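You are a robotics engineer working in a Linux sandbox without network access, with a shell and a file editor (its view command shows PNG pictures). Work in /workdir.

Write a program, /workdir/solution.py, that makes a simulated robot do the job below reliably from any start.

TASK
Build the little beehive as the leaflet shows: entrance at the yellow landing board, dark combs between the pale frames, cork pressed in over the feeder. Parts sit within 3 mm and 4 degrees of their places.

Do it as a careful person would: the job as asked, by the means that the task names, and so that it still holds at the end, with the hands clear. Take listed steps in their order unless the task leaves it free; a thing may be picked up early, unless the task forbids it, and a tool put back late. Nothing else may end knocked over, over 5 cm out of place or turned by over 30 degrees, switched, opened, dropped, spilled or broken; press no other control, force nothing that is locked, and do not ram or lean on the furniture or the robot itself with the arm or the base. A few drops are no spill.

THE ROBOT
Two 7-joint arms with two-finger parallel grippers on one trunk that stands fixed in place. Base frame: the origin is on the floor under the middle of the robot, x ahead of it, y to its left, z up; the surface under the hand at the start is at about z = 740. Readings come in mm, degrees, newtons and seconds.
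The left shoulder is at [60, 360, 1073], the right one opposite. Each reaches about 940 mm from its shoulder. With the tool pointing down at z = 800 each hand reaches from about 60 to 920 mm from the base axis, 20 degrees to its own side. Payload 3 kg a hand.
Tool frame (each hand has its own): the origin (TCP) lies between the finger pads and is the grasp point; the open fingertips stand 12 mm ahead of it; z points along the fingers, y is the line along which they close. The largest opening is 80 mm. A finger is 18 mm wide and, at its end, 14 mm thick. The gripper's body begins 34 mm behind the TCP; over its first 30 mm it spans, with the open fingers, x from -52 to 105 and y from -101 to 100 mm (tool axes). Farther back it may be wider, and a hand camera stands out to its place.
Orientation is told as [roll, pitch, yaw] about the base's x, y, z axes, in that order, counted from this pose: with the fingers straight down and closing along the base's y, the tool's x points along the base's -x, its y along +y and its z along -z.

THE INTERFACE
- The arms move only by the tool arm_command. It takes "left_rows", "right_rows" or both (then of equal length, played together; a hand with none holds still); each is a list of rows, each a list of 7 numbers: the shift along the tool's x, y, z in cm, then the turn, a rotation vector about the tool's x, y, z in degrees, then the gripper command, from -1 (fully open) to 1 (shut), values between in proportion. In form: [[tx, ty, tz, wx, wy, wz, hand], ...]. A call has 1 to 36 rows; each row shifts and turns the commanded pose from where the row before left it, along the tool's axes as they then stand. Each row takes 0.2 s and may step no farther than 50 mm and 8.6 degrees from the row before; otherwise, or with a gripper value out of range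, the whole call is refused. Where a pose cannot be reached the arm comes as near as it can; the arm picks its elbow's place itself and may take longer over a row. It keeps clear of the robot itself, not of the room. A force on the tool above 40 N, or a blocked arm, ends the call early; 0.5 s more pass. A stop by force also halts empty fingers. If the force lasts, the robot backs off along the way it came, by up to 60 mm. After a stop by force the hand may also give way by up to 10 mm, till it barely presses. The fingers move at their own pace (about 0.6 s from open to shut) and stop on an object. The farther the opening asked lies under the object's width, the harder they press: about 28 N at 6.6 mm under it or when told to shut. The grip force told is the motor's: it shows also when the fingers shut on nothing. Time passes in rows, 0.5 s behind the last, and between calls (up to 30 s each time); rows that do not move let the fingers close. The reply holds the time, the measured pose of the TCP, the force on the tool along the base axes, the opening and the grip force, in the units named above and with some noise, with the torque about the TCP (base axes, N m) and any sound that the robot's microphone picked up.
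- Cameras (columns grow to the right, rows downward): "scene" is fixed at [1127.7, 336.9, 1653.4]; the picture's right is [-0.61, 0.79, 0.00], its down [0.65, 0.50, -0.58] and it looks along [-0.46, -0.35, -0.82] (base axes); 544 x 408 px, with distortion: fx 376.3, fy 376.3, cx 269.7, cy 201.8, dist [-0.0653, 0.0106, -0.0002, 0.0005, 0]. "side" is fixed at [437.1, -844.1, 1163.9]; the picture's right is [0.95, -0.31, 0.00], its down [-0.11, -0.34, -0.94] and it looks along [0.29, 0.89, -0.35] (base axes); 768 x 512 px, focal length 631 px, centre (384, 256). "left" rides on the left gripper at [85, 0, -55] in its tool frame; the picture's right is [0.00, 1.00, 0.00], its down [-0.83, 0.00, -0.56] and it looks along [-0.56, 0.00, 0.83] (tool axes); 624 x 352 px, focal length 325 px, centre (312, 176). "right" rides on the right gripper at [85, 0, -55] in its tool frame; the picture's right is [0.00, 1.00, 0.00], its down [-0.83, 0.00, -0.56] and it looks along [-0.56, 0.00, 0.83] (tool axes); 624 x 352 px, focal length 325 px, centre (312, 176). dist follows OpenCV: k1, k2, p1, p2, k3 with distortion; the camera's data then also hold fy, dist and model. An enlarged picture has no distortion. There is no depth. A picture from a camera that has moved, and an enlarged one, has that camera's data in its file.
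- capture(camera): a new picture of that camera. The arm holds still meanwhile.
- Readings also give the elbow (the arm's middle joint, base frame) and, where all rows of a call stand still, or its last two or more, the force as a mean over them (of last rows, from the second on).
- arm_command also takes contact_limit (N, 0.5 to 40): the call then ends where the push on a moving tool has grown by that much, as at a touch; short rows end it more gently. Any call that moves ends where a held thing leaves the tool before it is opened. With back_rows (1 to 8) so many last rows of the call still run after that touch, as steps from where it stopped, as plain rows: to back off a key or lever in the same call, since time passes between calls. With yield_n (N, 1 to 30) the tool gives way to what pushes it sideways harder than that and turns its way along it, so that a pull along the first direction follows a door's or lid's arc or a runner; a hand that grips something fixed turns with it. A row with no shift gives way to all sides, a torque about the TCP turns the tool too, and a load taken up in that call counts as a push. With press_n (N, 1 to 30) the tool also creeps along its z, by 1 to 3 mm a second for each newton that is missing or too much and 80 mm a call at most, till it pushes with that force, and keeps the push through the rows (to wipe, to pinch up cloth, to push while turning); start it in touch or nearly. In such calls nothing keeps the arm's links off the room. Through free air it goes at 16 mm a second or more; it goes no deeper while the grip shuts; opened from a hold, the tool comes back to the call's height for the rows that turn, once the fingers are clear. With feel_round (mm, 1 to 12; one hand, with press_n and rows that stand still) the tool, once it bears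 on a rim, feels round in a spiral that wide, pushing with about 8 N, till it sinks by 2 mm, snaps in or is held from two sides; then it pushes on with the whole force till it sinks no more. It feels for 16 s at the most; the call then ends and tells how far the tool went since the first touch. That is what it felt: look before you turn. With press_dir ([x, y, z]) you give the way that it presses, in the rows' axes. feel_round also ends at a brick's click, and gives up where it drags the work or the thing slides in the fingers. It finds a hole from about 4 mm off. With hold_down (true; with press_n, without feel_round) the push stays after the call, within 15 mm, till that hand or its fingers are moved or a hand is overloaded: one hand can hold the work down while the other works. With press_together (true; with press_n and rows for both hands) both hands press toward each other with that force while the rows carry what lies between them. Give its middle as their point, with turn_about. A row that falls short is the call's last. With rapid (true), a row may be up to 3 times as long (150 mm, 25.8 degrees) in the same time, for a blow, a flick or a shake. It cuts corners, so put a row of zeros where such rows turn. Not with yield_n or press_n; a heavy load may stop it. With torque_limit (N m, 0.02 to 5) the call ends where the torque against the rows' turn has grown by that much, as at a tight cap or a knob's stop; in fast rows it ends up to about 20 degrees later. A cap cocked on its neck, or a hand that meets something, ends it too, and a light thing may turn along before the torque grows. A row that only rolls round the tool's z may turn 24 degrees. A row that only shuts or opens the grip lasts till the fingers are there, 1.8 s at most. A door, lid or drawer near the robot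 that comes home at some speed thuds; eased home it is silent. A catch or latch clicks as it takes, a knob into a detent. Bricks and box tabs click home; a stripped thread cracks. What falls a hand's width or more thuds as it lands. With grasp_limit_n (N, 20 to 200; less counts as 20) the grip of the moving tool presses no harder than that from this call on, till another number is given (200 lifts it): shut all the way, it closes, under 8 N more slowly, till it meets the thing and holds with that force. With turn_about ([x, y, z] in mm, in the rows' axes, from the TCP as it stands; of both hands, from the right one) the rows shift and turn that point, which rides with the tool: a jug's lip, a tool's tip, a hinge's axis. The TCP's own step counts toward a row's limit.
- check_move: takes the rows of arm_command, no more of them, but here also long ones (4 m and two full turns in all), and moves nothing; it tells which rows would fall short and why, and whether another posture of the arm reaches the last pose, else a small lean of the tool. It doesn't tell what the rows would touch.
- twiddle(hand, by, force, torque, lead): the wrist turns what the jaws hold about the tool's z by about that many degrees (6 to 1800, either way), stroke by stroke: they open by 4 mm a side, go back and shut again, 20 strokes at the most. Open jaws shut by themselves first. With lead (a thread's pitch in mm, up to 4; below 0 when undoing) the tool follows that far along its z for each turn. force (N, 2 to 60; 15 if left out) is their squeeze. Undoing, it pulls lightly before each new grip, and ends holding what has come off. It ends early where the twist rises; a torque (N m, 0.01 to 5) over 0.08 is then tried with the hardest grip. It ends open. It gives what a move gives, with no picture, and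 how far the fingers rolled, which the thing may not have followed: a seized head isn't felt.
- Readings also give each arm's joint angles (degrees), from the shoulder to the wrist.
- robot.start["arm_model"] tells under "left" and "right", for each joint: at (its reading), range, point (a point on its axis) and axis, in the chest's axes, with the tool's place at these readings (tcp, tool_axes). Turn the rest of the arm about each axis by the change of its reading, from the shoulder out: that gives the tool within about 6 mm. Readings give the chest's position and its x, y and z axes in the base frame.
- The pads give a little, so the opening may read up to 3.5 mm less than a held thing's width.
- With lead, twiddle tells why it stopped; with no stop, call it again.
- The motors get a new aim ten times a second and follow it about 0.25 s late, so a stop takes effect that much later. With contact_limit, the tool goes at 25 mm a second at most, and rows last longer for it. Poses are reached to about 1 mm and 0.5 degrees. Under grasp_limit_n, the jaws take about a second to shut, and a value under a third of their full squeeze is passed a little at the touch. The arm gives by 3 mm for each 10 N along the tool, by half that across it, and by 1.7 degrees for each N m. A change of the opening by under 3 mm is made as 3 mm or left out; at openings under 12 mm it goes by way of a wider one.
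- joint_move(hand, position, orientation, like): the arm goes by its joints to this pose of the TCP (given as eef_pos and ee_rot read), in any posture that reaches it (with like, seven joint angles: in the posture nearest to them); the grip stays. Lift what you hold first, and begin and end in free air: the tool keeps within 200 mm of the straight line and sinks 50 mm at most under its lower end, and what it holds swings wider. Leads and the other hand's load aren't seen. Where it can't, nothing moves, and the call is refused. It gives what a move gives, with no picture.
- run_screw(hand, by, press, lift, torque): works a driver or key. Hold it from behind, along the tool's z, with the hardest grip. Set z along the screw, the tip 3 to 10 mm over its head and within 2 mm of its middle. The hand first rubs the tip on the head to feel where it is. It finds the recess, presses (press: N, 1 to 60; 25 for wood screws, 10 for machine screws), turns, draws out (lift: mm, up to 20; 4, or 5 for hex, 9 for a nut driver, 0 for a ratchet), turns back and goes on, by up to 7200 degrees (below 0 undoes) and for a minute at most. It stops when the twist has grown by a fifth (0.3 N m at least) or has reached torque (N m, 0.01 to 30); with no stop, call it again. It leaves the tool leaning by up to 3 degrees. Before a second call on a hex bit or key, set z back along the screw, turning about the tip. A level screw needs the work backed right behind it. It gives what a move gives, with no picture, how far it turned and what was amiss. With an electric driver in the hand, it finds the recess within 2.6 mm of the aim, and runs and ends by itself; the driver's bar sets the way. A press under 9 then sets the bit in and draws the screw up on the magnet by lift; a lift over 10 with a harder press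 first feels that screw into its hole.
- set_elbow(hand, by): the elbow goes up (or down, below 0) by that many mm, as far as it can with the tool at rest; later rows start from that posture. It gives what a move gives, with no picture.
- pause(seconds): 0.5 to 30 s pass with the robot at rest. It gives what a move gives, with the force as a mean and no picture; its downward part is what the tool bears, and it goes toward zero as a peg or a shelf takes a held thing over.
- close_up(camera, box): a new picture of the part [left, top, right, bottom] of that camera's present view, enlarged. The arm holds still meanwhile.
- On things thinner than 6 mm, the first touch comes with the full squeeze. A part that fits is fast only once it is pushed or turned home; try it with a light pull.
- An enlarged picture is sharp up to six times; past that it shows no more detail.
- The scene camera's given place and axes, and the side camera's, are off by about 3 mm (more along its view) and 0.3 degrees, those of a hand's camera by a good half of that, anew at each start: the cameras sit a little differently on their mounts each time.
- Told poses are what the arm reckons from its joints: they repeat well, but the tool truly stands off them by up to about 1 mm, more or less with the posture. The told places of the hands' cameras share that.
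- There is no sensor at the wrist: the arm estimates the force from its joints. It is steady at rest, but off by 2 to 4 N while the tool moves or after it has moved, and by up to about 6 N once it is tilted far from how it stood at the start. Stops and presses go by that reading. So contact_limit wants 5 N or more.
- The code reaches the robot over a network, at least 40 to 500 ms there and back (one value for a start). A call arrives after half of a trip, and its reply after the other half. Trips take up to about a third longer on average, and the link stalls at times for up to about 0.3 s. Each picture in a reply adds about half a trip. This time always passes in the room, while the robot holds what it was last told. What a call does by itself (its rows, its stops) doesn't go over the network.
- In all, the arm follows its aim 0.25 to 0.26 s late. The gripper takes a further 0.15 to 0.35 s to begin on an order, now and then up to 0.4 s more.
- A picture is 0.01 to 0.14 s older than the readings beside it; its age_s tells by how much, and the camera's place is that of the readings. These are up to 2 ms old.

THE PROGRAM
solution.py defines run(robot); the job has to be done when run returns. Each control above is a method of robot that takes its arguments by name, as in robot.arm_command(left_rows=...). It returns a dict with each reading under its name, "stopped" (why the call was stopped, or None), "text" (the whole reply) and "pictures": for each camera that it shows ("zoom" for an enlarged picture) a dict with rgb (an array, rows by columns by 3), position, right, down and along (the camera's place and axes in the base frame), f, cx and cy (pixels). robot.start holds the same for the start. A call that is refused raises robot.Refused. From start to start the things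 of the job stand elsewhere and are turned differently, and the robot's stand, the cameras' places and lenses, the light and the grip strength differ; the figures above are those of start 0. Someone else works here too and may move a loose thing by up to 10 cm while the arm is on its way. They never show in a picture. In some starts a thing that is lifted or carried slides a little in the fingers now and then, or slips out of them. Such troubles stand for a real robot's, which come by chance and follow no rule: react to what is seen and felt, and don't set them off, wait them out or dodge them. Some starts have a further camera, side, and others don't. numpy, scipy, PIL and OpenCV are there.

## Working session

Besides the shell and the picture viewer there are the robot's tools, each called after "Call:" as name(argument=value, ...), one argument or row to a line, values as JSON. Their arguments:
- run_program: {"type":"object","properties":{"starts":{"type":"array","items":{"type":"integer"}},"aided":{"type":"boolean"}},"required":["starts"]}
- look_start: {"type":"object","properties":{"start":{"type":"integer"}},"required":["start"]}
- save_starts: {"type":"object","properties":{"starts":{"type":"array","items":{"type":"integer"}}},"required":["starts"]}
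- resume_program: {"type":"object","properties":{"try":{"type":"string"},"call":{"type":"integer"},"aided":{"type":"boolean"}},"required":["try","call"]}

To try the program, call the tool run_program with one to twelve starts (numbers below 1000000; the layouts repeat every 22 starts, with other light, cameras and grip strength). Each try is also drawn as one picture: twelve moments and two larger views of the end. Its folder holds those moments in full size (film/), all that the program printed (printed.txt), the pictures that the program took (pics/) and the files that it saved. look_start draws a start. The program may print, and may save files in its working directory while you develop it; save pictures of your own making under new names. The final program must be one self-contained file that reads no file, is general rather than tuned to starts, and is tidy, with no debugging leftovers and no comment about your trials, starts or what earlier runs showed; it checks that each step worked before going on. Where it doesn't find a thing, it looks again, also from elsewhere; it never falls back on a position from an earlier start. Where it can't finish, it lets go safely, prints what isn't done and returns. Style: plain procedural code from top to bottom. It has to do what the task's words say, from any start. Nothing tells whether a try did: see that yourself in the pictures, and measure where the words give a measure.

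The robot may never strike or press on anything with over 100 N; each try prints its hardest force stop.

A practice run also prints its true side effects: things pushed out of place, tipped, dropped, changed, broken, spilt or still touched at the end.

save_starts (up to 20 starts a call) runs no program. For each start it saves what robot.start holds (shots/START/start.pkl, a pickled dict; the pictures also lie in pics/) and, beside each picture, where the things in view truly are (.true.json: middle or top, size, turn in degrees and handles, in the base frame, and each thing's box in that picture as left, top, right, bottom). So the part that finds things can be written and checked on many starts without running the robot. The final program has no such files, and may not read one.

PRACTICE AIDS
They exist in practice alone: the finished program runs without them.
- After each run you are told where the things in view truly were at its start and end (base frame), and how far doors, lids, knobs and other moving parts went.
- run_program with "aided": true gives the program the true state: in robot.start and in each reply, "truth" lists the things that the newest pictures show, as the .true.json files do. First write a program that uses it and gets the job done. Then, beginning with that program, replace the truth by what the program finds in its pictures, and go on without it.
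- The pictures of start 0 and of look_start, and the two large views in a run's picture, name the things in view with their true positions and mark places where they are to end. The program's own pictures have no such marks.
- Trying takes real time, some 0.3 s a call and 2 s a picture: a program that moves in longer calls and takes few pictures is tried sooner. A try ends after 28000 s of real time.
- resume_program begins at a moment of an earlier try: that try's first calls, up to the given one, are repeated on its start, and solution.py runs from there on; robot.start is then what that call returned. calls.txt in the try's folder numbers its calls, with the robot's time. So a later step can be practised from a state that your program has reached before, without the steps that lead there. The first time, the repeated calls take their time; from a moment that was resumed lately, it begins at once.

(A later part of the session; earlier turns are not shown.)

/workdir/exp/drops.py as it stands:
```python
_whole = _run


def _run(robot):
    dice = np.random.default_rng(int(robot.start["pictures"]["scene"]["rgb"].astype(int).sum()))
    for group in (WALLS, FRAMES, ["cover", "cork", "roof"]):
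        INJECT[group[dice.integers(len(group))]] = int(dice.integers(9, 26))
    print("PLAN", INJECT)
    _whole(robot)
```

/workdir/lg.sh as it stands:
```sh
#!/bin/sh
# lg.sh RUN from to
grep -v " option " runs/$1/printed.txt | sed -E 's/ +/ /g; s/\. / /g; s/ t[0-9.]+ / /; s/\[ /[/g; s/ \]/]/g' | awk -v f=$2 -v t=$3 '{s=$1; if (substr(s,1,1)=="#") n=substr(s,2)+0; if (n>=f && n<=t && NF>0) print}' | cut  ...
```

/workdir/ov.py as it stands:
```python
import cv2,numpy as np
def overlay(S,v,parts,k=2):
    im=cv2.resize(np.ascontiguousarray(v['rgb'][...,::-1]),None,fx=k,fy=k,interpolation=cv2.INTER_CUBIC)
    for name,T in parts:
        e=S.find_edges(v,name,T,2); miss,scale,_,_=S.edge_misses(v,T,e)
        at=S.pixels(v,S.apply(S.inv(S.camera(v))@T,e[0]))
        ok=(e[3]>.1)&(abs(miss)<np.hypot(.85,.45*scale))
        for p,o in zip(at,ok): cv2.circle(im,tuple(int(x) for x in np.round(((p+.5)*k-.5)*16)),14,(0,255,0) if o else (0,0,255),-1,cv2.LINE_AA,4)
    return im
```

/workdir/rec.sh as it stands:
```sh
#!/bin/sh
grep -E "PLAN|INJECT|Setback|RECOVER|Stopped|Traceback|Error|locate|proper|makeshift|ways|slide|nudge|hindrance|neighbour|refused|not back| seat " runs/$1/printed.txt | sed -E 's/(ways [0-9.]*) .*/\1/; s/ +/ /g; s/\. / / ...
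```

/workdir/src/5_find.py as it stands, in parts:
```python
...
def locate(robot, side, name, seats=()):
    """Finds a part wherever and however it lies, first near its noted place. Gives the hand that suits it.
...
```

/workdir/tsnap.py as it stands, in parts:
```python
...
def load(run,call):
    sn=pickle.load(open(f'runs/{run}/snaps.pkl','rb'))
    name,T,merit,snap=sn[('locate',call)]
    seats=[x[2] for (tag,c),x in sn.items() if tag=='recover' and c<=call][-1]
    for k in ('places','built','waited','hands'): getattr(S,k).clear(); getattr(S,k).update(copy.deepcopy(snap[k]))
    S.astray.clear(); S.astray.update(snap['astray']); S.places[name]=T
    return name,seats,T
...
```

```bash
cd /workdir && sh lg.sh 036_start1025 385 402 220 | head -40; sh lg.sh 036_start1028 131 148 | head -40; tail -c 2600 runs/036_start1028/printed.txt | head -c 300; cat drops.py | head -40
```

```text
#385 seat cork 1.06 0.98
#385 STEP roof
 #386 l n19 [459.1 257.1 1157.7 0.1 -33.2 -50.2] err [0.2 -0.5 -0.6 0 -0.2 0.2] F [0.1 -2.5 2.7] w 79.9 
 #387 r n16 [832.8 -307.8 980.1 -0.2 0.1 77.6] err [-0 -0.3 -0.1 0.2 0.1 -0] F [-0.4 1.8 -0.3] w 32.0 
#388 confirm roof [830.4 -307.8 739.9 -0 0 77.8] 0.94 [832.5 -307.8 740 0 0 77.6]
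 #389 r n7 [830.5 -307 867.9 -0.2 0.1 77.6] err [-0.8 0 0 0.2 0.1 0.1] F [0.5 -0.2 0.8] w 32.0 
#390 confirm roof [830.3 -307.4 739.8 0 0 77.7] 0.94 [830.4 -307.8 740 0 0 77.8]
 #391 r n8 [830.6 -306.7 817.6 -0.2 0.1 77.6] err [-0.8 -0.2 0.4 0.2 0.1 0.1] F [-0.7 0 0.8] w 32.0 
 #392 r n1 [830.6 -306.8 817.6 -0.2 0.1 77.6] err [-0.7 -0.2 0.4 0.2 0.1 0.1] F [-0.7 -0.1 0.9] w 15.8 
 #393 r n4 [831.3 -307.4 845.9 -0.1 0 77.6] err [-0.3 -1 0.1 0.1 0 0.1] F [-0.1 1 -4.1] w 15.8 
 #394 r n8 [830.3 -307 979.9 -0.2 0.1 77.6] err [-0.4 0.1 0.1 0.2 0.1 0.1] F [0.9 1.2 -4.6] w 15.8 
#394 INJECT roof
 #396 r n15 [666.7 9.5 984.4 -0.1 0 80.6] err [0.4 0.4 -0.5 0.1 -0 -0.3] F [-0.2 -0.1 1.6] w 0.0 injected
Setback: the roof slipped out of the fingers
#396 RECOVER roof
 #397 r n2 [666.7 9.5 984.3 -0.1 0 80.6] err [-0 0 0.1 -0 -0 -0] F [-0.1 -0.2 1.6] w 0.0 
 #398 l n17 [469.5 520.2 1129.8 -0.2 0 0.2] err [0.5 0.2 0.2 0.2 -0 -0.2] F [-0.9 -1 3] w 79.9 
 #399 r n13 [723.5 -59.3 1073.2 0 -3 124.2] err [-9.3 0.8 11.5 0.3 0 5.8] F [1.6 1.1 -1] w 79.9 
Setback: the right arm did not get where it was sent
 #400 r n2 [723.6 -59.5 1072.8 0 -3 124.1] err [0.2 0 0.4 0 -0 0.1] F [1.8 1.6 -0.8] w 79.9 
 #401 r n4 [725.1 -61.3 1074.9 0 -3 125.2] err [-6.8 0.8 9.7 0.3 0 4.8] F [0.6 1.9 -1.5] w 79.9 
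Setback: the right arm did not get where it was sent
 #402 r n2 [725.2 -61.5 1075 0 -3 125.1] err [0.2 0 -0.1 0 0 0.1] F [0.6 1.9 -1.5] w 79.9 
#131 hive left [664.3 9.5 739.7 0 0 -100.1] 0.78
#131 neighbour cork [573.5 201.4 740 0 -0 120.1] 0.90 False
#131 locate entrance wall [644 130.9 772.4 74.7 -2.1 -17.4] 0.92 
#131 proper inf [0 0 -18 180 0 180.] [0 0 0 0 0 0.] 16.00 0.00
#131 makeshift 300
#131 ways 122.20 [-106.63 45.91 -42.06] [-84.37 34.26 -30.62] [0.8 1.8 1.8 1.8 1.7 0.5 1.4 1.3 1.1 0 0 0 0 0 0 0 0 0 0 0 0 0 0 0]
#131 hindrance cork
 #132 l n16 [573.2 201.6 979.5 -0.1 -0.1 -29.9] err [0.4 -0 0.5 0.1 -0.1 -0] F [0.4 -1.5 -0.3] w 45.8 
#133 confirm cork [574.1 201.5 740 0 0 119.4] 0.91 [573.5 201.4 740 0 0 120.1]
 #134 l n9 [574.1 201.6 816.1 -0.1 0.1 -30.4] err [0.1 0.1 -0.1 0.1 0.1 -0.2] F [1 -0.5 2.1] w 45.8 
#135 confirm cork [574.4 201.3 740 0 0 119.3] 0.90 [574.1 201.5 740 0 0 119.4]
 #136 l n8 [574.4 201 766.3 -0.1 0.1 -30.4] err [-0.1 -0.3 -0.3 0.1 0.1 -0.3] F [0.9 -0.5 0.7] w 45.8 
 #137 l n1 [574.4 201.1 766.4 -0.1 0.1 -30.4] err [-0.1 -0.2 -0.4 0.1 0.1 -0.3] F [0.9 -0.4 0.8] w 27.8 
 #138 l n4 [573.9 201.2 794.1 -0.1 0.1 -30.4] err [0.4 -0.4 -0.1 0.1 0.1 -0.3] F [1.7 -1.2 0.5] w 27.8 
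 #139 l n9 [573.9 201 980.1 -0.1 0.1 -30.4] err [0.3 -0.5 -0.1 0.1 0.1 -0.3] F [1.3 -1.9 -0.9] w 27.8 
#139 INJECT cork
 #141 l n6 [574 201.5 1090 -0.1 -0.1 -30.4] err [0.4 0.1 0 0.1 -0.1 -0.2] F [1.8 -0.8 -2] w 0.0 injected
Setback: the cork slipped out of the fingers
 #142 l n2 [574 201.5 1090 -0.1 -0.1 -30.4] err [0 0 -0 0 0 -0.] F [1.8 -0.8 -2.1] w 0.0 
 #143 l n19 [723.7 254.7 1084.9 -0.2 -3.1 -130.4] err [0 0.5 -0.7 0.2 -0.1 0.4] F [2.2 -1.1 0.3] w 79.6 
 #145 l n18 [645.6 196 1099.2 0.2 11 -50] err [-0.5 0.1 -0.1 -0.2 -0 0] F [1 -1.3 -0.4] w 79.6 
 #147 l n20 [544.4 99 1067.4 -0.2 -11 34.8] err [-0.1 0.5 0.1 0.2 0 0.2] F [2.5 -0.9 -0.1] w 79.6 
#148 hive left [664.6 9.9 739.8 -0 0 -100.2] 0.82
#148 neighbour vent wall [723.9 304.4 855 0.3 -0 93.6] 0.79 False
#148 locate entrance wall [644.4 130.9 772.9 74.8 -1.7 -17.2] 0.88 
#148 proper inf [0 0 -18 180 0 180.] [0 0 0 0 0 0.] 16.00 0.00
#148 makeshift 300
#148 ways 145.03 [-106.79 30.89 -42.29] [-48.87 23.94 -26.05] [0.8 2.9 2.8 2.8 2.8 2.9 2.7 2.6 0.5 1.5 1.3 1.3 1.3 1.1 0 0 0 0 0 0 0 0 0 0]
#148 hindrance vent wall
#148 nudges inf
topped: the cork lies where it cannot be taken
  #1575 t5630.9 r n12 [ 469.9 -519.7 1129.9    0.    -0.3    0. ] err [ 0.1  0.3  0.1  0.  -0.3  0. ] F [-1.9 -1.  -1. ] w 79.8 
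Not fitted: cork, roof
                                                                                                     import pickle,glob,numpy as np,cv2,copy
import solution as S, views
TN={'floor':'hive floor','cover':'inner cover','roof':'hive roof','comb':'comb frame','pale frame':'foundation frame','feeder':'frame feeder'}
def cases(pattern='runs/025_*'):
    for run in sorted(glob.glob(pattern)):
        sn=pickle.load(open(run+'/snaps.pkl','rb'))
        for (tag,call),x in sn.items():
            if tag=='drop': yield run.split('/')[1],call,x
def setup(run,call,x):
    side,name,seats,snap,t,target=x
    V=views.load(run,S); ks=[k for k in sorted(V) if k<call][-4:]
    S.places.clear(); S.places.update(snap['places']); S.built.clear(); S.built.update(snap['built']); S.waited.clear(); S.waited.update(snap['waited'])
    for s in S.hands: S.hands[s].update(copy.deepcopy(snap['hands'][s])); S.hands[s]['holds']=None
    vs=[V[k]() for k in ks]
    t=t['things'] if isinstance(t,dict) else t
    t=[q for q in t if q['name']==TN.get(S.kind(name),S.kind(name))]
    others=[S.middle(o) for o in S.places if o!=name and S.kind(o)==S.kind(name)]
    t=[q for q in t if all(np.linalg.norm(np.array(q['centre'])-m)>12 for m in others)]
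    return side,name,seats,vs,t,target
if __name__=='__main__':
    ims=[]
    for k,(run,call,x) in enumerate(cases()):
        side,name,seats,vs,t,target=setup(run,call,x)
        print(k,run,call,name,target.round(),[(q['centre'],q['yaw'],q['tilt']) for q in t])
        im=cv2.resize(np.ascontiguousarray(vs[3]['rgb'][...,::-1]),None,fx=.62,fy=.62,interpolation=cv2.INTER_AREA); cv2.putText(im,f'{k} {name}',(4,14),0,.5,(0,0,255),1); ims.append(im)
    while len(ims)%4: ims.append(ims[0]*0)
    cv2.imwrite('v/a.png',np.vstack([np.hstack(ims[k:k+4]) for k in range(0,len(ims),4)]))
```

```bash
cd /workdir && for r in runs/01[1-9]_* runs/02[0-7]_* runs/03[2-6]_*; do [ -f $r/printed.txt ] && awk -v r=$r '/INJECT/{inj=NR} /slipped/{ if (!(inj && NR-inj<4) && prev !~ /injected/) print r, $0, "|", substr(prev,1,60), "|", substr(prev, index(prev," w "),70)} {prev=$0}' $r/printed.txt; done | sed -E 's/ +/ /g; s/runs\///; s/out of the fingers//; s/Setback: the //' | cut -c1-200
```

```text
015_start0 comb 2 slipped  | #223 t411.7 r n4 [ 628.7 -241. 870.4 -0.1 0.1 -5. | w 0.0 stopped in row 4 (right hand): the held thing left the tool; th
016_start4 pale frame 2 slipped  | #267 t446.3 r n7 [ 621.6 -308.9 976.8 -0.2 -0.3 2. | w 0.0 stopped in row 6 (right hand): the held thing left the tool; th
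016_start6 entrance wall slipped  | #114 t251.4 l n7 [729. 213.9 976. -0.1 0. -60. ] err | w 0.0 stopped in row 6 (left hand): the held thing left the tool; the
017_start2 comb 1 slipped  | #192 t378.9 r n4 [ 645.1 -248.2 869.8 -0.1 0. -3. | w 0.0 stopped in row 4 (right hand): the held thing left the tool; th
017_start4 long wall 1 slipped  | #66 t156.4 l n4 [807.3 306.7 862.3 -0. -0.1 95.9] err | w 8.1 
017_start4 comb 1 slipped  | #226 t418.3 r n4 [ 614.7 -159.2 870. -0.2 0.1 2. | w 0.0 stopped in row 4 (right hand): the held thing left the tool; th
017_start4 comb 2 slipped  | #263 t472.6 r n4 [ 616.8 -208.8 870.1 -0.2 0.1 2. | w 0.0 stopped in row 4 (right hand): the held thing left the tool; th
019_start52 cover slipped  | #22 t54.1 l n9 [635.6 25.9 888.8 -0.2 0.2 -1. ] err [ | w 0.0 stopped in row 5 (left hand): the held thing left the tool; the
019_start52 vent wall slipped  | #156 t325.9 l n7 [768.6 307.9 939.5 -0.3 0. -60.7] err | w 0.0 stopped in row 4 (left hand): the held thing left the tool; the
019_start52 comb 2 slipped  | #253 t485.2 r n7 [ 628.9 -225.8 935.5 -0.1 -0.4 -2. | w 0.0 stopped in row 4 (right hand): the held thing left the tool; th
019_start53 cover slipped  | #22 t55.9 l n9 [644.9 -41.9 888.6 0.2 0. -84.9] err [ | w 0.0 stopped in row 5 (left hand): the held thing left the tool; the
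019_start53 long wall 2 slipped  | #102 t225.2 l n15 [ 787.3 173.4 1000.5 0.3 0.2 -93 | w 0.0 stopped in row 6 (left hand): the held thing left the tool; the
019_start55 vent wall slipped  | #147 t299.5 l n7 [ 746.2 280. 975.3 0.4 0. -101. | w 0.0 stopped in row 6 (left hand): the held thing left the tool; the
019_start55 comb 2 slipped  | #246 t451.4 r n13 [ 653.8 -148.8 1000. -0.4 0.1 -8 | w 0.0 stopped in row 5 (right hand): the held thing left the tool; th
019_start60 pale frame 2 slipped  | #286 t590.3 r n28 [676.3 69.4 999. 0.3 -0.1 167.7] er | w 0.0 stopped in row 26 (right hand): the held thing left the tool; t
027_start66 vent wall slipped  | #149 t329.4 l n17 [ 668.6 101.5 1000.3 0.1 0.3 -38 | w 0.0 stopped in row 8 (left hand): the held thing left the tool; the
032_start69 roof slipped  | #369 t784.3 r n8 [ 831.6 -304. 980.2 0.1 0.1 71. | w 0.0 stopped in row 8 (right hand): the held thing left the tool; th
032_start69 roof slipped  | #388 t840.1 l n17 [ 463.3 341.2 1147.9 -0.1 -21.5 -32 | w 80.1 stopped in row 10 (right hand): the held thing left the tool; 
033_start1019 roof slipped  | #718 t2066.8 r n12 [ 844.8 -300.2 934. -0.2 0. 7 | w 0.0 stopped in row 6 (right hand): the held thing left the tool; th
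```

```bash
cd /workdir && sh lg.sh 036_start1023 208 229 150 | head -40; sh lg.sh 036_start1023 342 364 150 | head -30;  python3 - <<'E'
import pickle
s,log=pickle.load(open('runs/036_start1025/replies.pkl','rb'))
for k in (386,387,394,396,398,399,401):
    r=log[k-1][1]; print(k, r.get('right_joint angles'), r.get('right_elbow'), r.get('stopped'), [l for l in r['text'].split('\n') if 'short' in l or 'reach' in l][:2])
print(s['arm_model']['right']['range'])
E
```

```text
#208 hive left [667.9 8.4 739.9 -0 -0 -100.3] 0.78
#208 locate long wall 2 [636 235.9 749.5 -102 0.2 -10.3] 0.84 
#208 proper inf [0 3.5 -20 180 0 180] [0 0 0 0 0 0.] 16.00 0.00
#208 makeshift 232.58 [-75 0 -91 0 67.5 0] [0 0 0 0 0 0.] 8.00 35.00 [691.5 376.5 903.5 180 22.5 180]
 #209 l n1 [508.2 106.3 1090.7 0 -11.1 34.6] err [-0 0.3 -0.7 0.1 -0.1 0.3] F [-1.8 1.3 -0.6] w 17.6 
 #210 l n0 [619.9 149.4 1049.7 -85.1 10.9 102.8] err [0 0.3 -0.1 -0 -0.1 0.1] F [-9.6 0.7 2.4] w 17.6 
#210 joints [17.3 3.5 13.1 136.7 -127.7 58 -110.3] [25.54 3.4 4.8 136.61 -127.6 57.58 -109.88]
#211 reach every row is in reach
 #212 l n9 [487.5 150 890.1 -85.1 11 102.8] err [-0.5 -0.2 -0.3 -0 -0.1 0] F [-9.6 1.3 2.8] w 17.6 
 #213 l n10 [488.1 149.2 773.2 -85.1 11 102.8] err [0.2 0.6 0.2 -0 -0.1 0] F [-8.7 0.1 3.2] w 17.6 
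 #214 l n8 [515.6 155.1 771.9 -85.1 11 102.8] err [0.3 -0.5 0.4 -0 -0.1 0] F [-9.9 1.5 2.1] w 17.6 
 #215 l n12 [546.9 161.7 769 -85.1 11 102.8] err [0.4 -0.6 0.7 -0 -0.1 0] F [-10.3 1.4 2.8] w 17.6 
 #216 l n1 [546.7 161.7 768.9 -85.1 11 102.8] err [0.3 -0.5 0.5 -0 -0.1 0] F [-10.5 1.2 2.5] w 8.9 
 #217 l n4 [546.3 161.8 796.7 -84.9 11 102.8] err [0.1 -0.3 0.2 -0.2 -0.1 0] F [-8.1 2.5 1.7] w 8.9 
 #218 l n19 [620.2 161.5 1050.2 -85 11 102.8] err [0.4 -0.1 0.1 -0.1 -0.1 0] F [-9.4 1.3 -0.1] w 8.9 
 #219 l n2 [620.2 161.4 1050 -85 11 102.8] err [0.4 0.1 0.1 -0.1 -0.1 0] F [-9.3 1.3 -0.2] w 8.9 
 #220 l n0 [691.9 376.5 1089.8 -0.1 -22.6 -0.2] err [-0.3 0 0.3 0.2 -0.1 0.2] F [-4.3 1.8 0.3] w 8.9 
#220 joints [4.9 3.7 -6.6 118.6 2.1 35.1 -3.3] [-0.96 3.67 -0.62 118.63 1.11 35.22 -2.34]
#221 reach every row is in reach
 #222 l n5 [691.3 375.8 1010 -0.1 -22.6 -0.3] err [0.2 -0.7 -0.1 0.2 -0.1 0.3] F [-4.3 1.2 0.5] w 8.9 
 #223 l n8 [691.3 376.9 943.5 -0.1 -22.6 -0.2] err [0.2 0.4 -0.1 0.2 -0.1 0.2] F [-4 0.7 -0.4] w 8.9 
 #224 l n7 [691.3 376.3 909.1 -0.1 -22.6 -0.2] err [0.3 -0.2 0.3 0.2 -0.1 0.2] F [-3.6 2.1 1.9] w 8.9 
 #225 l n12 [691 376.6 903.2 0 -22.7 -0.2] err [-3.3 0.1 -9.2 0.1 -0.2 0.2] F [-2 3 2.5] w 8.9 stopped in row 7 (left hand): the force on the tool cha
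 #226 l n3 [691 376.6 903.2 -0.1 -22.7 -0.2] err [0.1 0 0.3 0.1 -0 -0] F [-2.2 3 2.6] w 8.9 
 #227 l n1 [691.1 376.5 903.2 -0.1 -22.7 0.3] err [0 -0.1 0.3 -0.1 -0 -0.5] F [-2.1 2.2 1.7] w 25.1 
 #228 l n3 [679.3 376.8 930.7 0 -22.7 0.3] err [0.3 0.2 0.4 -0.2 0 -0.5] F [-4.7 2 0.5] w 25.1 
 #229 l n3 [669.5 376.7 953.8 0 -22.7 0.3] err [0.4 0 0.3 -0.2 0 -0.5] F [-1.2 1.9 1.3] w 25.1 
#342 locate long wall 2 [634.6 380.3 755.1 -84.7 0.1 -68] 0.78 
#342 proper inf [0 3.5 -20 180 0 180] [0 0 0 0 0 0.] 16.00 0.00
#342 makeshift 262.39 [-78.7 0 -92.5 0 67.5 0] [0 0 0 -22 0 -22.] 25.33 77.78 [597 236.4 907.2 180 22.5 60]
 #343 l n1 [485.4 278.7 1090.3 -0.1 -11.1 34.8] err [-0.4 0.1 -0.2 0.1 -0.1 0.1] F [-2.7 4.2 -0.2] w 34.6 
 #344 l n0 [620.3 464 1049.9 -70 17.1 44] err [-0.5 -0 -0.1 0.1 -0.2 -0.1] F [-4.6 -0.1 1.2] w 34.6 
#344 joints [-23.9 5.8 -3.1 128.2 83.4 69.3 -22.8] [-22.7 5.8 -4.33 128.14 83.33 69.61 -22.76]
#345 reach every row is in reach
 #346 l n9 [484.7 463.6 890.2 -69.9 17.1 44] err [0.3 -0 -0.2 -0 -0.2 -0.1] F [-5.1 0.6 1.8] w 34.6 
 #347 l n11 [485.4 463.4 766.2 -70 17.1 43.9] err [-0.2 0 0.5 0 -0.1 -0] F [-4 1.4 3.1] w 34.6 
 #348 l n8 [501.2 442.4 756.7 -69.9 17.1 43.9] err [0 0.5 0.4 -0.1 -0.1 -0] F [-5.7 3.1 2] w 34.6 
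 #349 l n12 [520 418.6 746.8 -70 17 43.9] err [-0.1 0.2 0.6 0 -0.1 0] F [-4.5 1.2 2.1] w 34.6 
 #350 l n1 [520.3 418.8 750.4 -71.3 16.1 43.4] err [0.6 -3.2 -0.6 1.2 0 1.1] F [-6.6 0.9 11.3] w 19.7 
 #351 l n4 [519.9 418.8 775.8 -71 16.5 43.9] err [0.2 -0.7 0 1 -0.3 0.5] F [-3.5 4.4 6.3] w 13.0 
 #352 l n9 [519.4 418.2 824 -69.8 17.1 43.9] err [0.4 1.1 0.8 -0.2 -0.1 -0] F [-4 1.9 1] w 8.9 
 #353 l n18 [619.5 418.2 1049 -70.1 17 43.8] err [0.6 1.1 0.6 0.1 -0 0.1] F [-3.9 2.8 -0.7] w 8.9 
 #354 l n2 [619.4 418.3 1048.7 -70.1 17 43.8] err [0.5 1.4 0.6 0.1 -0 0.1] F [-4 2.9 -0.7] w 8.9 
 #355 l n0 [597.2 236.3 1089.8 0.1 -22.5 -119.6] err [0.1 0.2 0.2 -0.3 0 -0.4] F [1.5 2.9 0.7] w 8.9 
#355 joints [-2.8 4.9 9.3 109.6 20.5 75.7 -120] [4.27 4.9 2 109.34 20.97 76.16 -120.66]
#356 reach every row is in reach
 #357 l n6 [597.5 236.9 1010.3 0 -22.4 -120.1] err [0.5 0.2 -0.5 0 0.1 0.1] F [0.4 3.9 1.3] w 8.9 
 #358 l n8 [597.1 236.8 947 0.1 -22.4 -120.1] err [0.4 -0.1 0 -0.1 0.1 0.1] F [-0.1 2.8 0] w 8.9 
 #359 l n7 [597.6 236.8 912.3 0 -22.4 -120.1] err [0.9 0.3 0.6 0 0.1 0.1] F [0.6 3.3 1.3] w 8.9 
 #360 l n12 [597.9 237.1 909.1 0 -22.3 -120.2] err [-3.6 0.5 -11.4 0.1 0.2 0.2] F [0.9 2.5 1.4] w 8.9 stopped in row 6 (left hand): the force on the t
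 #361 l n3 [598 237.2 909.1 0 -22.4 -120.1] err [0.2 0 0.2 -0 -0.1 -0.1] F [0.7 2.3 1.3] w 8.9 
 #362 l n1 [597.1 237.5 909 0 -22.4 -120.1] err [0.1 -0.9 0.4 -0 -0.1 -0.1] F [1.5 2.9 1.8] w 25.1 
 #363 l n3 [603 246.7 937 0.1 -22.4 -120.1] err [-0.4 -0.4 0.3 -0.1 -0.1 -0.1] F [-0.6 2.5 -0.8] w 25.1 
 #364 l n3 [607.7 255.7 960 0 -22.4 -120.1] err [0.2 -0.9 0.2 -0 -0.1 -0.1] F [0.6 2.5 0] w 25.1 
386 [51.2, -49.2, -36.4, 152.5, -15.3, 41.1, -22.8] [-25.1, -542.9, 1330.1] None []
387 [158.9, -60.0, -129.0, 54.5, -43.1, 81.0, -58.8] [362.9, -408.1, 1186.0] None []
394 [156.9, -61.2, -124.6, 55.6, -47.0, 82.0, -57.4] [362.0, -415.1, 1183.9] None []
396 [163.5, -68.7, -97.3, 79.2, -67.8, 87.2, -19.8] [368.9, -366.0, 1178.0] None []
398 [163.5, -68.6, -97.3, 79.3, -67.7, 87.2, -19.7] [368.9, -366.0, 1178.0] None []
399 [163.7, -68.8, -89.8, 63.1, -68.0, 98.9, -75.2] [366.0, -363.0, 1187.8] None ['right hand out of reach, approached as far as the arm can: row 10 (row 10: joint 1 at its end (1 is at the shoulder); short by 9.0 mm and 4.0 degrees)']
401 [163.9, -68.7, -89.8, 62.5, -68.0, 99.2, -76.6] [366.1, -362.2, 1187.9] None ['right hand out of reach, approached as far as the arm can: row 2 (row 2: joint 1 at its end (1 is at the shoulder); short by 12.0 mm and 5.0 degrees)']
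[[-164.0, 164.0], [-99.0, 99.0], [-164.0, 164.0], [6.0, 174.0], [-164.0, 164.0], [-33.0, 179.0], [-209.0, 119.0]]
```

```bash
cd /workdir
cat > opts.py <<'E'
import re,sys,glob
for run in sys.argv[1:]:
    opts=[];out=[]
    for l in open(f'runs/{run}/printed.txt'):
        m=re.match(r'#(\d+) option \[(.*)\] (\S+) (\S+) (\S+) (\S+) (\S+)',l)
        if m: opts.append((m.group(2).split(),*map(float,m.groups()[2:])))
        m=re.match(r'#(\d+) locate (.*) \[(.*)\] (\S+)',l)
        if m:
            o=[o for o in opts if o[0]==m.group(3).split()]
            if o: out.append(f"{m.group(1)}:{m.group(2)[:4]} z{float(o[0][0][2]):.0f} s{o[0][1]} m{o[0][2]} v{o[0][3]}")
            opts=[]
    print(run,' | '.join(out[:22]))
E
python3 opts.py 036_start1023 036_start1024 036_start1026 036_start1027 036_start1028 033_start1019 033_start1022; cat tloose.py tsnap.py tplan.py
```

```text
036_start1023 75:long z764 s0.78 m0.13 v0.24 | 103:long z764 s0.76 m0.16 v0.29 | 109:long z764 s0.89 m0.15 v0.28 | 137:long z762 s0.79 m0.16 v0.29 | 163:long z762 s0.78 m0.16 v0.29 | 178:long z750 s0.87 m0.16 v0.28 | 193:long z750 s0.88 m0.18 v0.29 | 208:long z750 s0.84 m0.18 v0.29 | 236:long z772 s0.87 m0.16 v0.29 | 251:long z772 s0.8 m0.17 v0.29 | 276:long z752 s0.84 m0.14 v0.23 | 291:long z753 s0.79 m0.13 v0.22 | 306:long z752 s0.81 m0.13 v0.23 | 321:long z754 s0.75 m0.13 v0.22 | 327:long z754 s0.85 m0.12 v0.21 | 342:long z755 s0.78 m0.13 v0.23 | 371:long z813 s0.83 m0.13 v0.27 | 390:long z813 s0.84 m0.13 v0.26 | 407:long z813 s0.85 m0.13 v0.26 | 419:long z813 s0.85 m0.12 v0.26 | 438:long z813 s0.87 m0.13 v0.26 | 466:long z828 s0.76 m0.07 v0.17
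036_start1024 131:entr z1102 s0.15 m0.0 v0.0 | 137:entr z1017 s0.27 m-0.2 v0.27 | 143:entr z1019 s0.31 m-0.16 v0.24 | 150:entr z1019 s0.0 m-0.0 v0.0 | 156:entr z1016 s0.15 m-0.01 v0.01 | 163:entr z1018 s0.0 m0.0 v0.0 | 169:entr z1080 s0.94 m0.0 v0.0 | 175:entr z625 s0.35 m0.0 v0.03 | 182:entr z1080 s0.0 m0.0 v0.0 | 188:entr z1063 s0.77 m0.0 v0.0 | 210:entr z1083 s0.32 m-0.01 v0.02 | 216:entr z1086 s0.86 m0.0 v0.0 | 222:entr z624 s0.4 m0.0 v0.03 | 228:entr z1086 s0.0 m0.0 v0.0 | 234:entr z1038 s0.75 m0.0 v0.0 | 240:entr z1110 s0.47 m0.0 v0.0 | 247:entr z1086 s0.0 m0.0 v0.0 | 253:entr z1086 s0.0 m0.0 v0.0 | 259:entr z1065 s0.79 m0.0 v0.0 | 265:entr z1086 s0.0 m0.0 v0.0 | 285:entr z1072 s0.5 m0.0 v0.0 | 291:entr z1072 s0.0 m0.0 v0.0
036_start1026 35:cove z873 s0.9 m0.17 v0.31 | 50:cove z855 s0.9 m0.18 v0.3 | 180:vent z855 s0.77 m0.07 v0.18 | 186:vent z855 s0.87 m0.08 v0.19 | 207:vent z860 s0.78 m0.08 v0.18 | 213:vent z860 s0.89 m0.08 v0.18 | 348:pale z878 s0.8 m0.05 v0.29 | 365:pale z870 s0.78 m0.05 v0.29 | 380:pale z865 s0.77 m0.04 v0.28 | 386:pale z865 s0.73 m0.05 v0.28 | 401:pale z865 s0.81 m0.05 v0.29 | 416:pale z865 s0.82 m0.05 v0.29 | 431:pale z865 s0.8 m0.05 v0.29 | 446:pale z865 s0.8 m0.05 v0.29 | 461:pale z865 s0.82 m0.05 v0.29 | 476:pale z865 s0.8 m0.05 v0.29 | 491:pale z865 s0.83 m0.05 v0.29 | 506:pale z865 s0.81 m0.05 v0.29 | 521:pale z865 s0.79 m0.05 v0.29 | 536:pale z865 s0.81 m0.05 v0.29 | 551:pale z865 s0.81 m0.05 v0.29 | 566:pale z865 s0.8 m0.05 v0.29
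036_start1027 34:cove z740 s0.92 m0.22 v0.33 | 121:long z850 s0.8 m0.04 v0.18 | 191:vent z854 s0.84 m0.07 v0.18 | 238:feed z928 s0.81 m0.12 v0.22
036_start1028 131:entr z772 s0.92 m0.17 v0.34 | 148:entr z773 s0.88 m0.17 v0.34 | 174:entr z773 s0.89 m0.18 v0.34 | 189:entr z757 s0.78 m0.19 v0.36 | 204:entr z744 s0.88 m0.2 v0.37 | 232:entr z845 s0.9 m0.05 v0.13 | 269:vent z845 s0.83 m0.08 v0.2 | 343:comb z867 s0.65 m0.05 v0.18 | 349:comb z867 s0.92 m0.02 v0.2 | 492:cork z782 s0.5 m0.02 v0.27 | 498:cork z833 s0.47 m0.02 v0.18 | 504:cork z757 s0.65 m0.02 v0.18 | 510:cork z764 s0.41 m0.02 v0.24 | 518:cork z786 s0.44 m0.05 v0.27 | 524:cork z834 s0.47 m0.03 v0.28 | 531:cork z783 s0.51 m0.05 v0.25 | 538:cork z823 s0.47 m0.04 v0.18 | 547:cork z789 s0.44 m0.04 v0.23 | 555:cork z776 s0.51 m0.03 v0.22 | 561:cork z839 s0.46 m0.02 v0.19 | 579:cork z747 s0.6 m0.06 v0.2 | 585:cork z743 s0.55 m0.06 v0.21
033_start1019 136:entr z841 s0.79 m0.1 v0.23 | 164:entr z845 s0.85 m0.09 v0.18 | 295:comb z780 s0.87 m0.08 v0.21 | 301:comb z780 s0.88 m0.1 v0.29 | 320:comb z780 s0.93 m0.13 v0.3 | 339:comb z780 s0.92 m0.13 v0.3 | 358:comb z780 s0.89 m0.13 v0.3 | 375:comb z780 s0.91 m0.13 v0.3 | 390:comb z771 s0.91 m0.11 v0.3 | 409:comb z771 s0.9 m0.11 v0.3 | 421:comb z771 s0.92 m0.11 v0.3 | 440:comb z761 s0.85 m0.1 v0.29 | 459:comb z760 s0.85 m0.1 v0.29 | 478:comb z756 s0.89 m0.11 v0.29 | 497:comb z756 s0.9 m0.11 v0.29 | 516:comb z756 s0.9 m0.11 v0.29 | 533:comb z748 s0.88 m0.07 v0.28 | 546:comb z748 s0.9 m0.07 v0.28 | 708:roof z739 s0.95 m0.12 v0.22 | 725:roof z739 s0.93 m0.12 v0.22
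033_start1022 130:entr z855 s0.92 m0.08 v0.17 | 260:comb z857 s0.66 m0.04 v0.17 | 266:comb z858 s0.64 m0.04 v0.18
import sys,time,pickle,numpy as np,cv2
import solution as S, drops
from ov import overlay
from multiprocessing import Pool
cv2.setNumThreads(1)
C=list(drops.cases())
args=[a for a in sys.argv[1:] if a.isdigit()]
NV=3 if 'v3' in sys.argv else 4
OPT=[]; TT=pickle.load(open('v/loose_truth.pkl','rb'))
S.trace=lambda tag,*a: OPT.append(a) if tag=='option' else None
def err(name,T,U):
    c=np.concatenate(S.shape_of(name)['corners']); A,B=S.apply(T,c),S.apply(U,c)
    return np.linalg.norm(A[:,None]-B,axis=2).min(1).max()
def one(k):
    run,call,x=C[k]
    side,name,seats,vs,t,target=drops.setup(run,call,x); vs=vs[:NV]
    if S.built and np.linalg.norm(target-S.places['floor'][:2,3])<200: S.see_hive(vs[1])
    guesses=[S.places[name],S.waited.get(name,S.places[name]),*(S.places['floor']@s for s in seats[:2])]
    OPT.clear(); t0=time.time(); T,m=S.search_loose(name,vs,target,guesses); t0=time.time()-t0
    c=S.apply(T,S.shape_of(name)['bounds'].mean(0)); tilt=S.angle_of(T[2,2])
    q=min(t,key=lambda q:np.linalg.norm(c-q['centre']))
    d=np.linalg.norm(c-q['centre']); ok=err(name,T,TT[k])<5
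    print(k,name,f'merit {m:.2f} d {d:.1f} tilt {tilt:.0f}/{q["tilt"]} yaw {np.degrees(np.arctan2(T[1,0],T[0,0])):.0f}/{q["yaw"]} {t0:.0f}s','' if ok else 'WRONG',flush=True)
    if 'verbose' in sys.argv or not ok:
        ev=[S.evidence_in(v,name) for v in vs]; sk=S.skin_of(S.shape_of(name),np.random.default_rng(0))
        print(k,'   truth',np.round([S.edge_share(name,TT[k],vs),*np.ravel(S.skin_match(sk,vs,ev,TT[k][None])),S.overlap(name,TT[k])],3),*[f'|e{err(name,o[0],TT[k]):.0f} '+' '.join(f'{x:.2f}' if i!=1 else f'{x:.3f}' for i,x in enumerate(o[1:5])) for o in sorted(OPT,key=lambda o:-o[-1])[:3]])
    if args: cv2.imwrite(f'v/l{k}.png',np.vstack([np.hstack([overlay(S,v,[(name,T)],1.25) for v in vs[i:i+2]]) for i in (0,NV-2)]))
    return ok,T,[(err(name,o[0],TT[k]),*o[1:]) for o in OPT]
if __name__=='__main__':
    ks=list(map(int,args)) or range(len(C))
    with Pool(2) as p: R=p.map(one,ks,1)
    print(sum(r[0] for r in R),'of',len(R))
    pickle.dump(dict(zip(ks,R)),open('v/loose_last.pkl','wb'))
"""tsnap.py RUN call [search] : plans (or searches) again from the state at a locate"""
import sys,time,pickle,copy,numpy as np,cv2,solution as S,views
from ov import overlay
class Stop(Exception): pass
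def stop(*a,**k): raise Stop()
def load(run,call):
    sn=pickle.load(open(f'runs/{run}/snaps.pkl','rb'))
    name,T,merit,snap=sn[('locate',call)]
    seats=[x[2] for (tag,c),x in sn.items() if tag=='recover' and c<=call][-1]
    for k in ('places','built','waited','hands'): getattr(S,k).clear(); getattr(S,k).update(copy.deepcopy(snap[k]))
    S.astray.clear(); S.astray.update(snap['astray']); S.places[name]=T
    return name,seats,T
def views_at(run,call):
    H=copy.deepcopy(S.hands); V=views.load(run,S); vs=[V[k]() for k in sorted(V) if k<=call][-3:]
    for v in vs: v['offset']=H[v['side']]['mount']
    S.hands.update(H); return vs
if __name__=='__main__':
    run,call=sys.argv[1],int(sys.argv[2]); name,seats,T=load(run,call); t0=time.time()
    if 'search' in sys.argv:
        vs=views_at(run,call); O=[]
        S.trace=lambda tag,*a: O.append(a) if tag=='option' else None
        U,m=S.search_loose(name,vs,S.middle(name)[:2],[S.waited.get(name,T),*(S.places['floor']@s for s in seats[:2])])
        for o in O[:3]+sorted(O,key=lambda o:-o[-1])[:3]: print(S.untwist(o[0])[:3].round(),round(S.angle_of(o[0][2,2])),np.round(o[1:],3))
        cv2.imwrite('v/a.png',np.hstack([overlay(S,v,[(name,U)],0.8) for v in vs]))
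    else:
        S.reach=S.take=stop; side=S.nearer_hand('left' if name in S.WALLS+['cover','cork'] else 'right',S.middle(name))
        if S.proper_grasp(side,name,seats) is None:
            try: S.shift_about(None,side,name,0)
            except Stop: pass
            except S.GiveUp as e: print(e)
    print(round(time.time()-t0,1),'s')
"""plans recovery offline for the recorded drop cases at their true poses"""
import sys,time,pickle,numpy as np,solution as S,drops,io,contextlib
from multiprocessing import Pool
C=list(drops.cases()); TT=pickle.load(open('v/loose_truth.pkl','rb'))
start=pickle.load(open('runs/027_start66/replies.pkl','rb'))[0]
class Stop(Exception): pass
def stop(*a,**k): raise Stop()
S.reach=S.take=stop
def plan(side,name,seats):
    t0=time.time()
    if S.proper_grasp(side,name,seats) is None:
        try: S.shift_about(None,side,name,0)
        except Stop: pass
        except S.GiveUp as e: print(e)
    print('   ',round(time.time()-t0,1),'s')
def one(k):
  out=io.StringIO()
  with contextlib.redirect_stdout(out):
    side,name,seats,vs,t,target=drops.setup(*C[k]); S.places[name]=TT[k]
    for s in S.hands: S.hands[s].update(arm=S.arm_of(start,s),failed=[])
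    side=S.nearer_hand(side,S.middle(name))
    print('==',k,name,side,S.middle(name).round(),round(S.angle_of(TT[k][2,2])))
    plan(side,name,seats)
if __name__=='__main__':
  with Pool(2) as p:
    for t in p.imap(one,list(map(int,sys.argv[1:])) or range(len(C))): print(' '.join(t.replace('#0','|').split())[:420])
```

```bash
cd /workdir && sh rec.sh 033_start1019 285 | grep -v -E "proper inf|makeshift 300|hindrance None|neighbour.*False|ways" | cut -c1-140 | head -42; python3 tplan.py 2>&1 | cut -c1-260
```

```text
#285 INJECT comb 2
Setback: the comb 2 slipped out of the fingers
#287 RECOVER comb 2
#295 locate comb 2 [ 620.4 -208.7 779.6 -67.9 -0.3 177 ] 0.87 
#301 locate comb 2 [ 620.7 -208.5 780.3 -67.5 -0.1 177.1] 0.88 
#301 makeshift 226.42 [ 49.9 0 -11 180 -82.5 180 ] [ 0 0 0 -22 0 -22.] 25.33 77.78 [ 665 -568.2 818 -180 -82.5 60 ]
Setback: the fingers missed the comb 2
#320 locate comb 2 [ 619.2 -209.5 780.5 -68.1 0.9 173.4] 0.93 
#320 makeshift 232.61 [ 49.7 0 -9.9 -180 75 0 ] [ 0 0 0 22 0 -22.] 25.33 77.78 [ 665.1 -673.1 819.1 -180 75 -120 ]
Setback: the fingers missed the comb 2
#339 locate comb 2 [ 620 -209.3 780.4 -68.1 1 173.2] 0.92 
#339 makeshift 282.61 [ 47.7 0 -6.3 180 -45 180 ] [ 0 0 0 -36 0 0.] 26.80 90.00 [ 683.8 -518.7 822.7 -180 -45 -120 ]
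Setback: the fingers missed the comb 2
#358 locate comb 2 [ 617 -210.2 780.3 -68.4 1.4 171.7] 0.89 
#358 makeshift 218.13 [ 46 0 -5.1 180 30 0 ] [ 0 0 0 36 0 0.] 26.80 90.00 [ 690 -606 823.9 -180 30 -90 ]
Setback: the fingers missed the comb 2
#375 locate comb 2 [ 614.9 -210.1 780.1 -68.8 2.3 168.7] 0.91 
#375 slide 80 [ 621.6 -177.6 789.5 180 0 -90 ] [ 565.4 -150 789.5 -180 0 -117.8]
#390 locate comb 2 [ 544.8 -177.3 770.7 -79 7.9 143.1] 0.91 
#390 proper 159.37 [ 30 0 3 180 0 -0.] [ 0 0 0 0 0 22.] 22.60 55.00
Setback: the fingers missed the comb 2
#409 locate comb 2 [ 546.5 -177.2 771.1 -79 7.9 142.6] 0.90 
#409 proper 204.62 [ 30 0 3 180 0 180.] [ 0 0 0 -22 0 0.] 22.60 55.00
Setback: the right arm would fall short
#421 locate comb 2 [ 546.8 -177.3 770.7 -79 8 142.5] 0.92 
#421 proper 264.59 [ 30 0 3 180 0 -0.] [ 0 0 0 36 0 0.] 26.80 90.00
Setback: the fingers missed the comb 2
#440 locate comb 2 [ 552.9 -170.4 760.9 -89.6 15 148.2] 0.85 
#440 makeshift 220.22 [ 48.9 0 -8 180 -60 180 ] [ 0 0 0 -22 0 0.] 22.60 55.00 [ 684.5 -587.6 821 -180 -60 -120 ]
Setback: the fingers missed the comb 2
#459 locate comb 2 [ 553.3 -170.7 760.2 -89.8 14.9 148.8] 0.85 
#459 makeshift 207.48 [ 48.9 0 -8 180 60 0 ] [ 0 0 0 22 0 0.] 22.60 55.00 [ 695.5 -637.4 821 180 60 -120 ]
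Setback: the fingers missed the comb 2
#478 locate comb 2 [ 556.3 -171.3 756.1 -85.4 2.1 151.1] 0.89 
#478 makeshift 253.95 [ 45.9 0 -13 0 -75 0 ] [ 0 0 0 -22 0 -22.] 25.33 77.78 [ 688.6 -490 846.4 180 -15 180 ]
Setback: the fingers missed the comb 2
#497 locate comb 2 [ 553.6 -170.2 755.9 -85.6 2.1 150.3] 0.90 
#497 makeshift 250.41 [ 42 0 -12 -0 82.5 180 ] [ 0 0 0 36 0 0.] 26.80 90.00 [ 690 -597.5 842.5 -180 7.5 -90 ]
Setback: the fingers missed the comb 2
#516 locate comb 2 [ 554.8 -170 756.2 -85.5 2.1 149.8] 0.90 
#516 slide 80 [ 574.4 -134 777.5 -180 20 -135 ] [545.7 -73.7 777.5 180 20 165.4]
#533 locate comb 2 [ 500.2 -103.2 747.6 -89.9 -0.2 111 ] 0.88 
== 0 entrance wall left [596. 228. 798.] 90 | proper 78.26 [ 0. 0. -18. 180. 0. -0.] [0. 0. 0. 0. 0. 0.] 16.00 0.00 1.7 s
== 1 pale frame 2 right [ 655. -130. 785.] 0 | proper 32.58 [ 0. 0. 3. 180. 0. 180.] [ 0. 0. 0. -10. 0. 0.] 19.00 25.00 2.1 s
== 2 cork left [629. 255. 752.] 1 | proper 1.93 [ 0. 0. 26. -180. 0. -120.] [0. 0. 0. 0. 0. 0.] 16.00 0.00 2.4 s
== 3 roof right [ 888. -290. 780.] 0 | proper 64.55 [ 0. 0. 78. 180. 0. -0.] [ 0. 0. 0. 10. 0. 0.] 19.00 25.00 1.2 s
== 4 long wall 1 left [751. 289. 802.] 2 | proper 46.63 [ 0. 3.5 -14. 180. 0. 180. ] [0. 0. 0. 0. 0. 0.] 16.00 0.00 1.2 s
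== 5 comb 2 left [650. 63. 768.] 89 | proper inf [ 0. 0. 3. 180. 0. 180.] [0. 0. 0. 0. 0. 0.] 16.00 0.00 | makeshift 300 | ways 531.45 [-97.44 -2.56 0. ] [-64.42 -25.25 -21.3 ] [ 8.6 10.3 9. 7.8 6.5 5.2 6.1 6.9 6. 4.9 3.7 3.4 4.4 4.3 7.3 7. 5.9 5.7 5.5 4.3 1.8
== 6 roof right [ 791. -227. 780.] 0 | proper 2.75 [ 0. 0. 78. 180. 0. -0.] [0. 0. 0. 0. 0. 0.] 16.00 0.00 1.2 s
== 7 long wall 2 left [729. -1. 812.] 1 | proper 4.62 [ 0. 3.5 -20. 180. 0. -0. ] [0. 0. 0. 0. 0. 0.] 16.00 0.00 1.9 s
== 8 comb 1 right [655. -70. 768.] 90 | proper inf [ 0. 0. 3. 180. 0. 180.] [0. 0. 0. 0. 0. 0.] 16.00 0.00 | makeshift 300 | ways 911.51 [-101.6 -34.81 -123.5 ] [-50.8 -17.41 -61.75] [ 4.6 6.6 10.6 10.6 12.3 13.3 12.2 12. 10.8 10.6 9.4 8.2 6.8 6.2 6.1 6.1 4.9 
== 9 roof right [ 709. -117. 846.] 32 | proper inf [ 0. 0. 78. 180. 0. 180.] [0. 0. 0. 0. 0. 0.] 16.00 0.00 | makeshift 33.18 [-100. 0. 74. 180. 0. 0.] [0. 0. 0. 0. 0. 0.] 16.00 0.00 [ 780. -590. 814. 180. 0. 180.] 2.9 s
== 10 entrance wall left [683. 168. 805.] 15 | proper 8.61 [ 0. 0. -18. 180. 0. -0.] [0. 0. 0. 0. 0. 0.] 16.00 0.00 1.6 s
== 11 feeder right [ 709. -332. 785.] 63 | proper inf [ 0. 0. 3. 180. 0. 180.] [0. 0. 0. 0. 0. 0.] 16.00 0.00 | makeshift 300 | ways 1261.07 [-155.58 -27.53 0. ] [-14.58 -20.75 0. ] [23.4 20.2 14.9 15.1 12.1 12.4 12.3 11.2 9.2 8.1 9.2 8.2 8.7 9.2 10.2 13.9 14.
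== 12 cork left [651. -53. 873.] 1 | proper 1.76 [ 0. 0. 26. 180. 0. -150.] [0. 0. 0. 0. 0. 0.] 16.00 0.00 1.3 s
== 13 roof right [ 926. -102. 779.] 153 | proper inf [ 0. 0. 78. 180. 0. 180.] [0. 0. 0. 0. 0. 0.] 16.00 0.00 | makeshift 300 | hindrance None | nudges 148.34 | nudge [ 838.7 -229.2 858.7 -164.8 2.8 -67.4] [0.51 0.86 0. ] 2.5 s
== 14 long wall 2 left [756. 211. 800.] 55 | proper 138.49 [ 0. 3.5 -20. 180. 0. 180. ] [ 0. 0. 0. 36. 0. 22.] 28.66 105.48 1.7 s
== 15 pale frame 1 right [ 637. -339. 793.] 27 | proper inf [ 0. 0. 3. 180. 0. 180.] [0. 0. 0. 0. 0. 0.] 16.00 0.00 | makeshift 300 | hindrance feeder | nudges inf 4.1 s
== 16 roof right [ 772. -114. 827.] 40 | proper inf [ 0. 0. 78. 180. 0. 180.] [0. 0. 0. 0. 0. 0.] 16.00 0.00 | makeshift 158.91 [-100. 0. 74. 180. -75. 0.] [ 0. 0. 0. -10. 0. 0.] 19.00 25.00 [ 730. -616.6 814. 180. -75. 60. ] 4.9 s
== 17 entrance wall left [735. 192. 761.] 82 | proper inf [ 0. 0. -18. 180. 0. 180.] [0. 0. 0. 0. 0. 0.] 16.00 0.00 | makeshift 300 | ways 322.58 [-181.66 -11.61 -175.27] [-168.39 -0.83 -91.65] [6. 6. 7. 1.3 0.3 2.5 1.3 0.1 0.2 0.5 0.4 0. 0. 0. 0. 0. 0. 0. 0. 
== 18 pale frame 1 right [ 661. -154. 785.] 0 | proper inf [ 0. 0. 3. 180. 0. 180.] [0. 0. 0. 0. 0. 0.] 16.00 0.00 | makeshift 300 | hindrance roof | nudges 127.83 | nudge [ 583. -145.2 823.8 160. 0.8 179.1] [ 0.98 -0.22 -0. ] 4.0 s
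== 19 cork left [649. 153. 752.] 0 | proper 2.63 [ 0. 0. 26. 180. 0. -30.] [0. 0. 0. 0. 0. 0.] 16.00 0.00 2.2 s
== 20 roof right [ 768. -119. 834.] 52 | proper inf [ 0. 0. 78. 180. 0. 180.] [0. 0. 0. 0. 0. 0.] 16.00 0.00 | makeshift 76.71 [102. 0. 77.5 180. 30. 0. ] [0. 0. 0. 0. 0. 0.] 16.00 0.00 [ 691.7 -611. 817.5 -180. 30. -150. ] 4.1 s
```

```bash
cd /workdir && python3 - <<'E'
import pickle,numpy as np
np.set_printoptions(suppress=True,linewidth=200)
for run in ['032_start68','032_start70','032_start71','036_start1025','036_start1027']:
    s,log=pickle.load(open(f'runs/{run}/replies.pkl','rb'))
    for side in ('left','right'):
        J=np.array([r[side+'_joint angles'] for n,r in log if side+'_joint angles' in r])
        print(run,side,J.min(0).round(),J.max(0).round(),sum(n=='joint_move' for n,r in log))
s,log=pickle.load(open(f'runs/036_start1025/replies.pkl','rb'))
last=None
for k,(n,r) in enumerate(log):
    j=r.get('right_joint angles')
    if j and k>300 and k<390 and (last is None or np.abs(np.array(j)-last).max()>8): print(k+1,n,j,r['right_eef_pos'],r['right_ee_rot']); last=np.array(j)
E
```

```text
032_start68 left [ -36.  -40.  -15.   54.  -49.   13. -116.] [ 34.  62.  44. 152.  32.  87.  89.] 1
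032_start68 right [  -7.  -54.  -55.   52.  -23.   33. -106.] [ 63.  65.  11. 164.  22.  85.  89.] 1
032_start70 left [ -25.  -40.  -13.   39.  -49.   12. -119.] [ 31.  73.  45. 151.  30.  86. 102.] 1
032_start70 right [  -8.  -55.  -56.   44.  -27.   32. -128.] [ 67.  69.  23. 161.  39.  85.  90.] 1
032_start71 left [ -21.  -43.  -24.   54.  -52.   15. -116.] [ 47.  57.  51. 153.  26.  87. 102.] 2
032_start71 right [ -10.  -54.  -54.   58.  -21.   32. -105.] [ 61.  61.  13. 164.  22.  85.  90.] 2
036_start1025 left [ -21.  -45.  -28.   48.  -45.   15. -120.] [ 50.  60.  37. 153.  32.  96. 102.] 3
036_start1025 right [ -18.  -71. -132.   53.  -70.   33. -104.] [164.  53.  15. 163.  22. 101.  90.] 3
036_start1027 left [ -34.  -45.  -30.   39.  -48.   15. -127.] [ 51.  71.  52. 153.  31.  96. 112.] 6
036_start1027 right [ -18.  -52.  -53.   29.  -23.   34. -119.] [ 63.  79.  19. 163.  30.  85.  91.] 6
302 arm_command [31.3, 10.9, -36.0, 121.4, 7.0, 49.5, -10.6] [624.3, -399.2, 980.3] [-1.1, -0.3, 1.9]
304 arm_command [27.1, 20.4, -31.1, 123.9, 16.2, 39.5, -17.0] [622.3, -398.3, 892.2] [-0.1, 0.0, 2.0]
309 arm_command [30.3, 10.6, -35.1, 121.5, 7.8, 50.0, -11.3] [622.3, -398.7, 980.1] [-0.1, 0.0, 1.9]
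310 arm_command [48.4, 44.7, -21.0, 65.5, 15.1, 72.5, 37.7] [676.1, 73.2, 995.8] [-0.2, 0.0, -9.3]
316 arm_command [47.5, 50.8, -18.6, 70.7, 16.8, 61.0, 37.0] [677.3, 73.3, 887.5] [0.2, 0.2, -9.8]
326 arm_command [47.8, 44.9, -21.0, 63.0, 15.5, 74.9, 38.0] [678.5, 72.9, 1009.2] [0.0, 0.5, -9.7]
329 arm_command [51.3, -49.2, -36.5, 152.5, -15.4, 41.1, -22.7] [459.9, -238.1, 1155.7] [-0.1, -33.2, 50.1]
387 arm_command [158.9, -60.0, -129.0, 54.5, -43.1, 81.0, -58.8] [832.8, -307.8, 980.1] [-0.2, 0.1, 77.6]
389 arm_command [157.1, -66.9, -130.4, 60.6, -48.0, 70.8, -55.9] [830.5, -307.0, 867.9] [-0.2, 0.1, 77.6]
```

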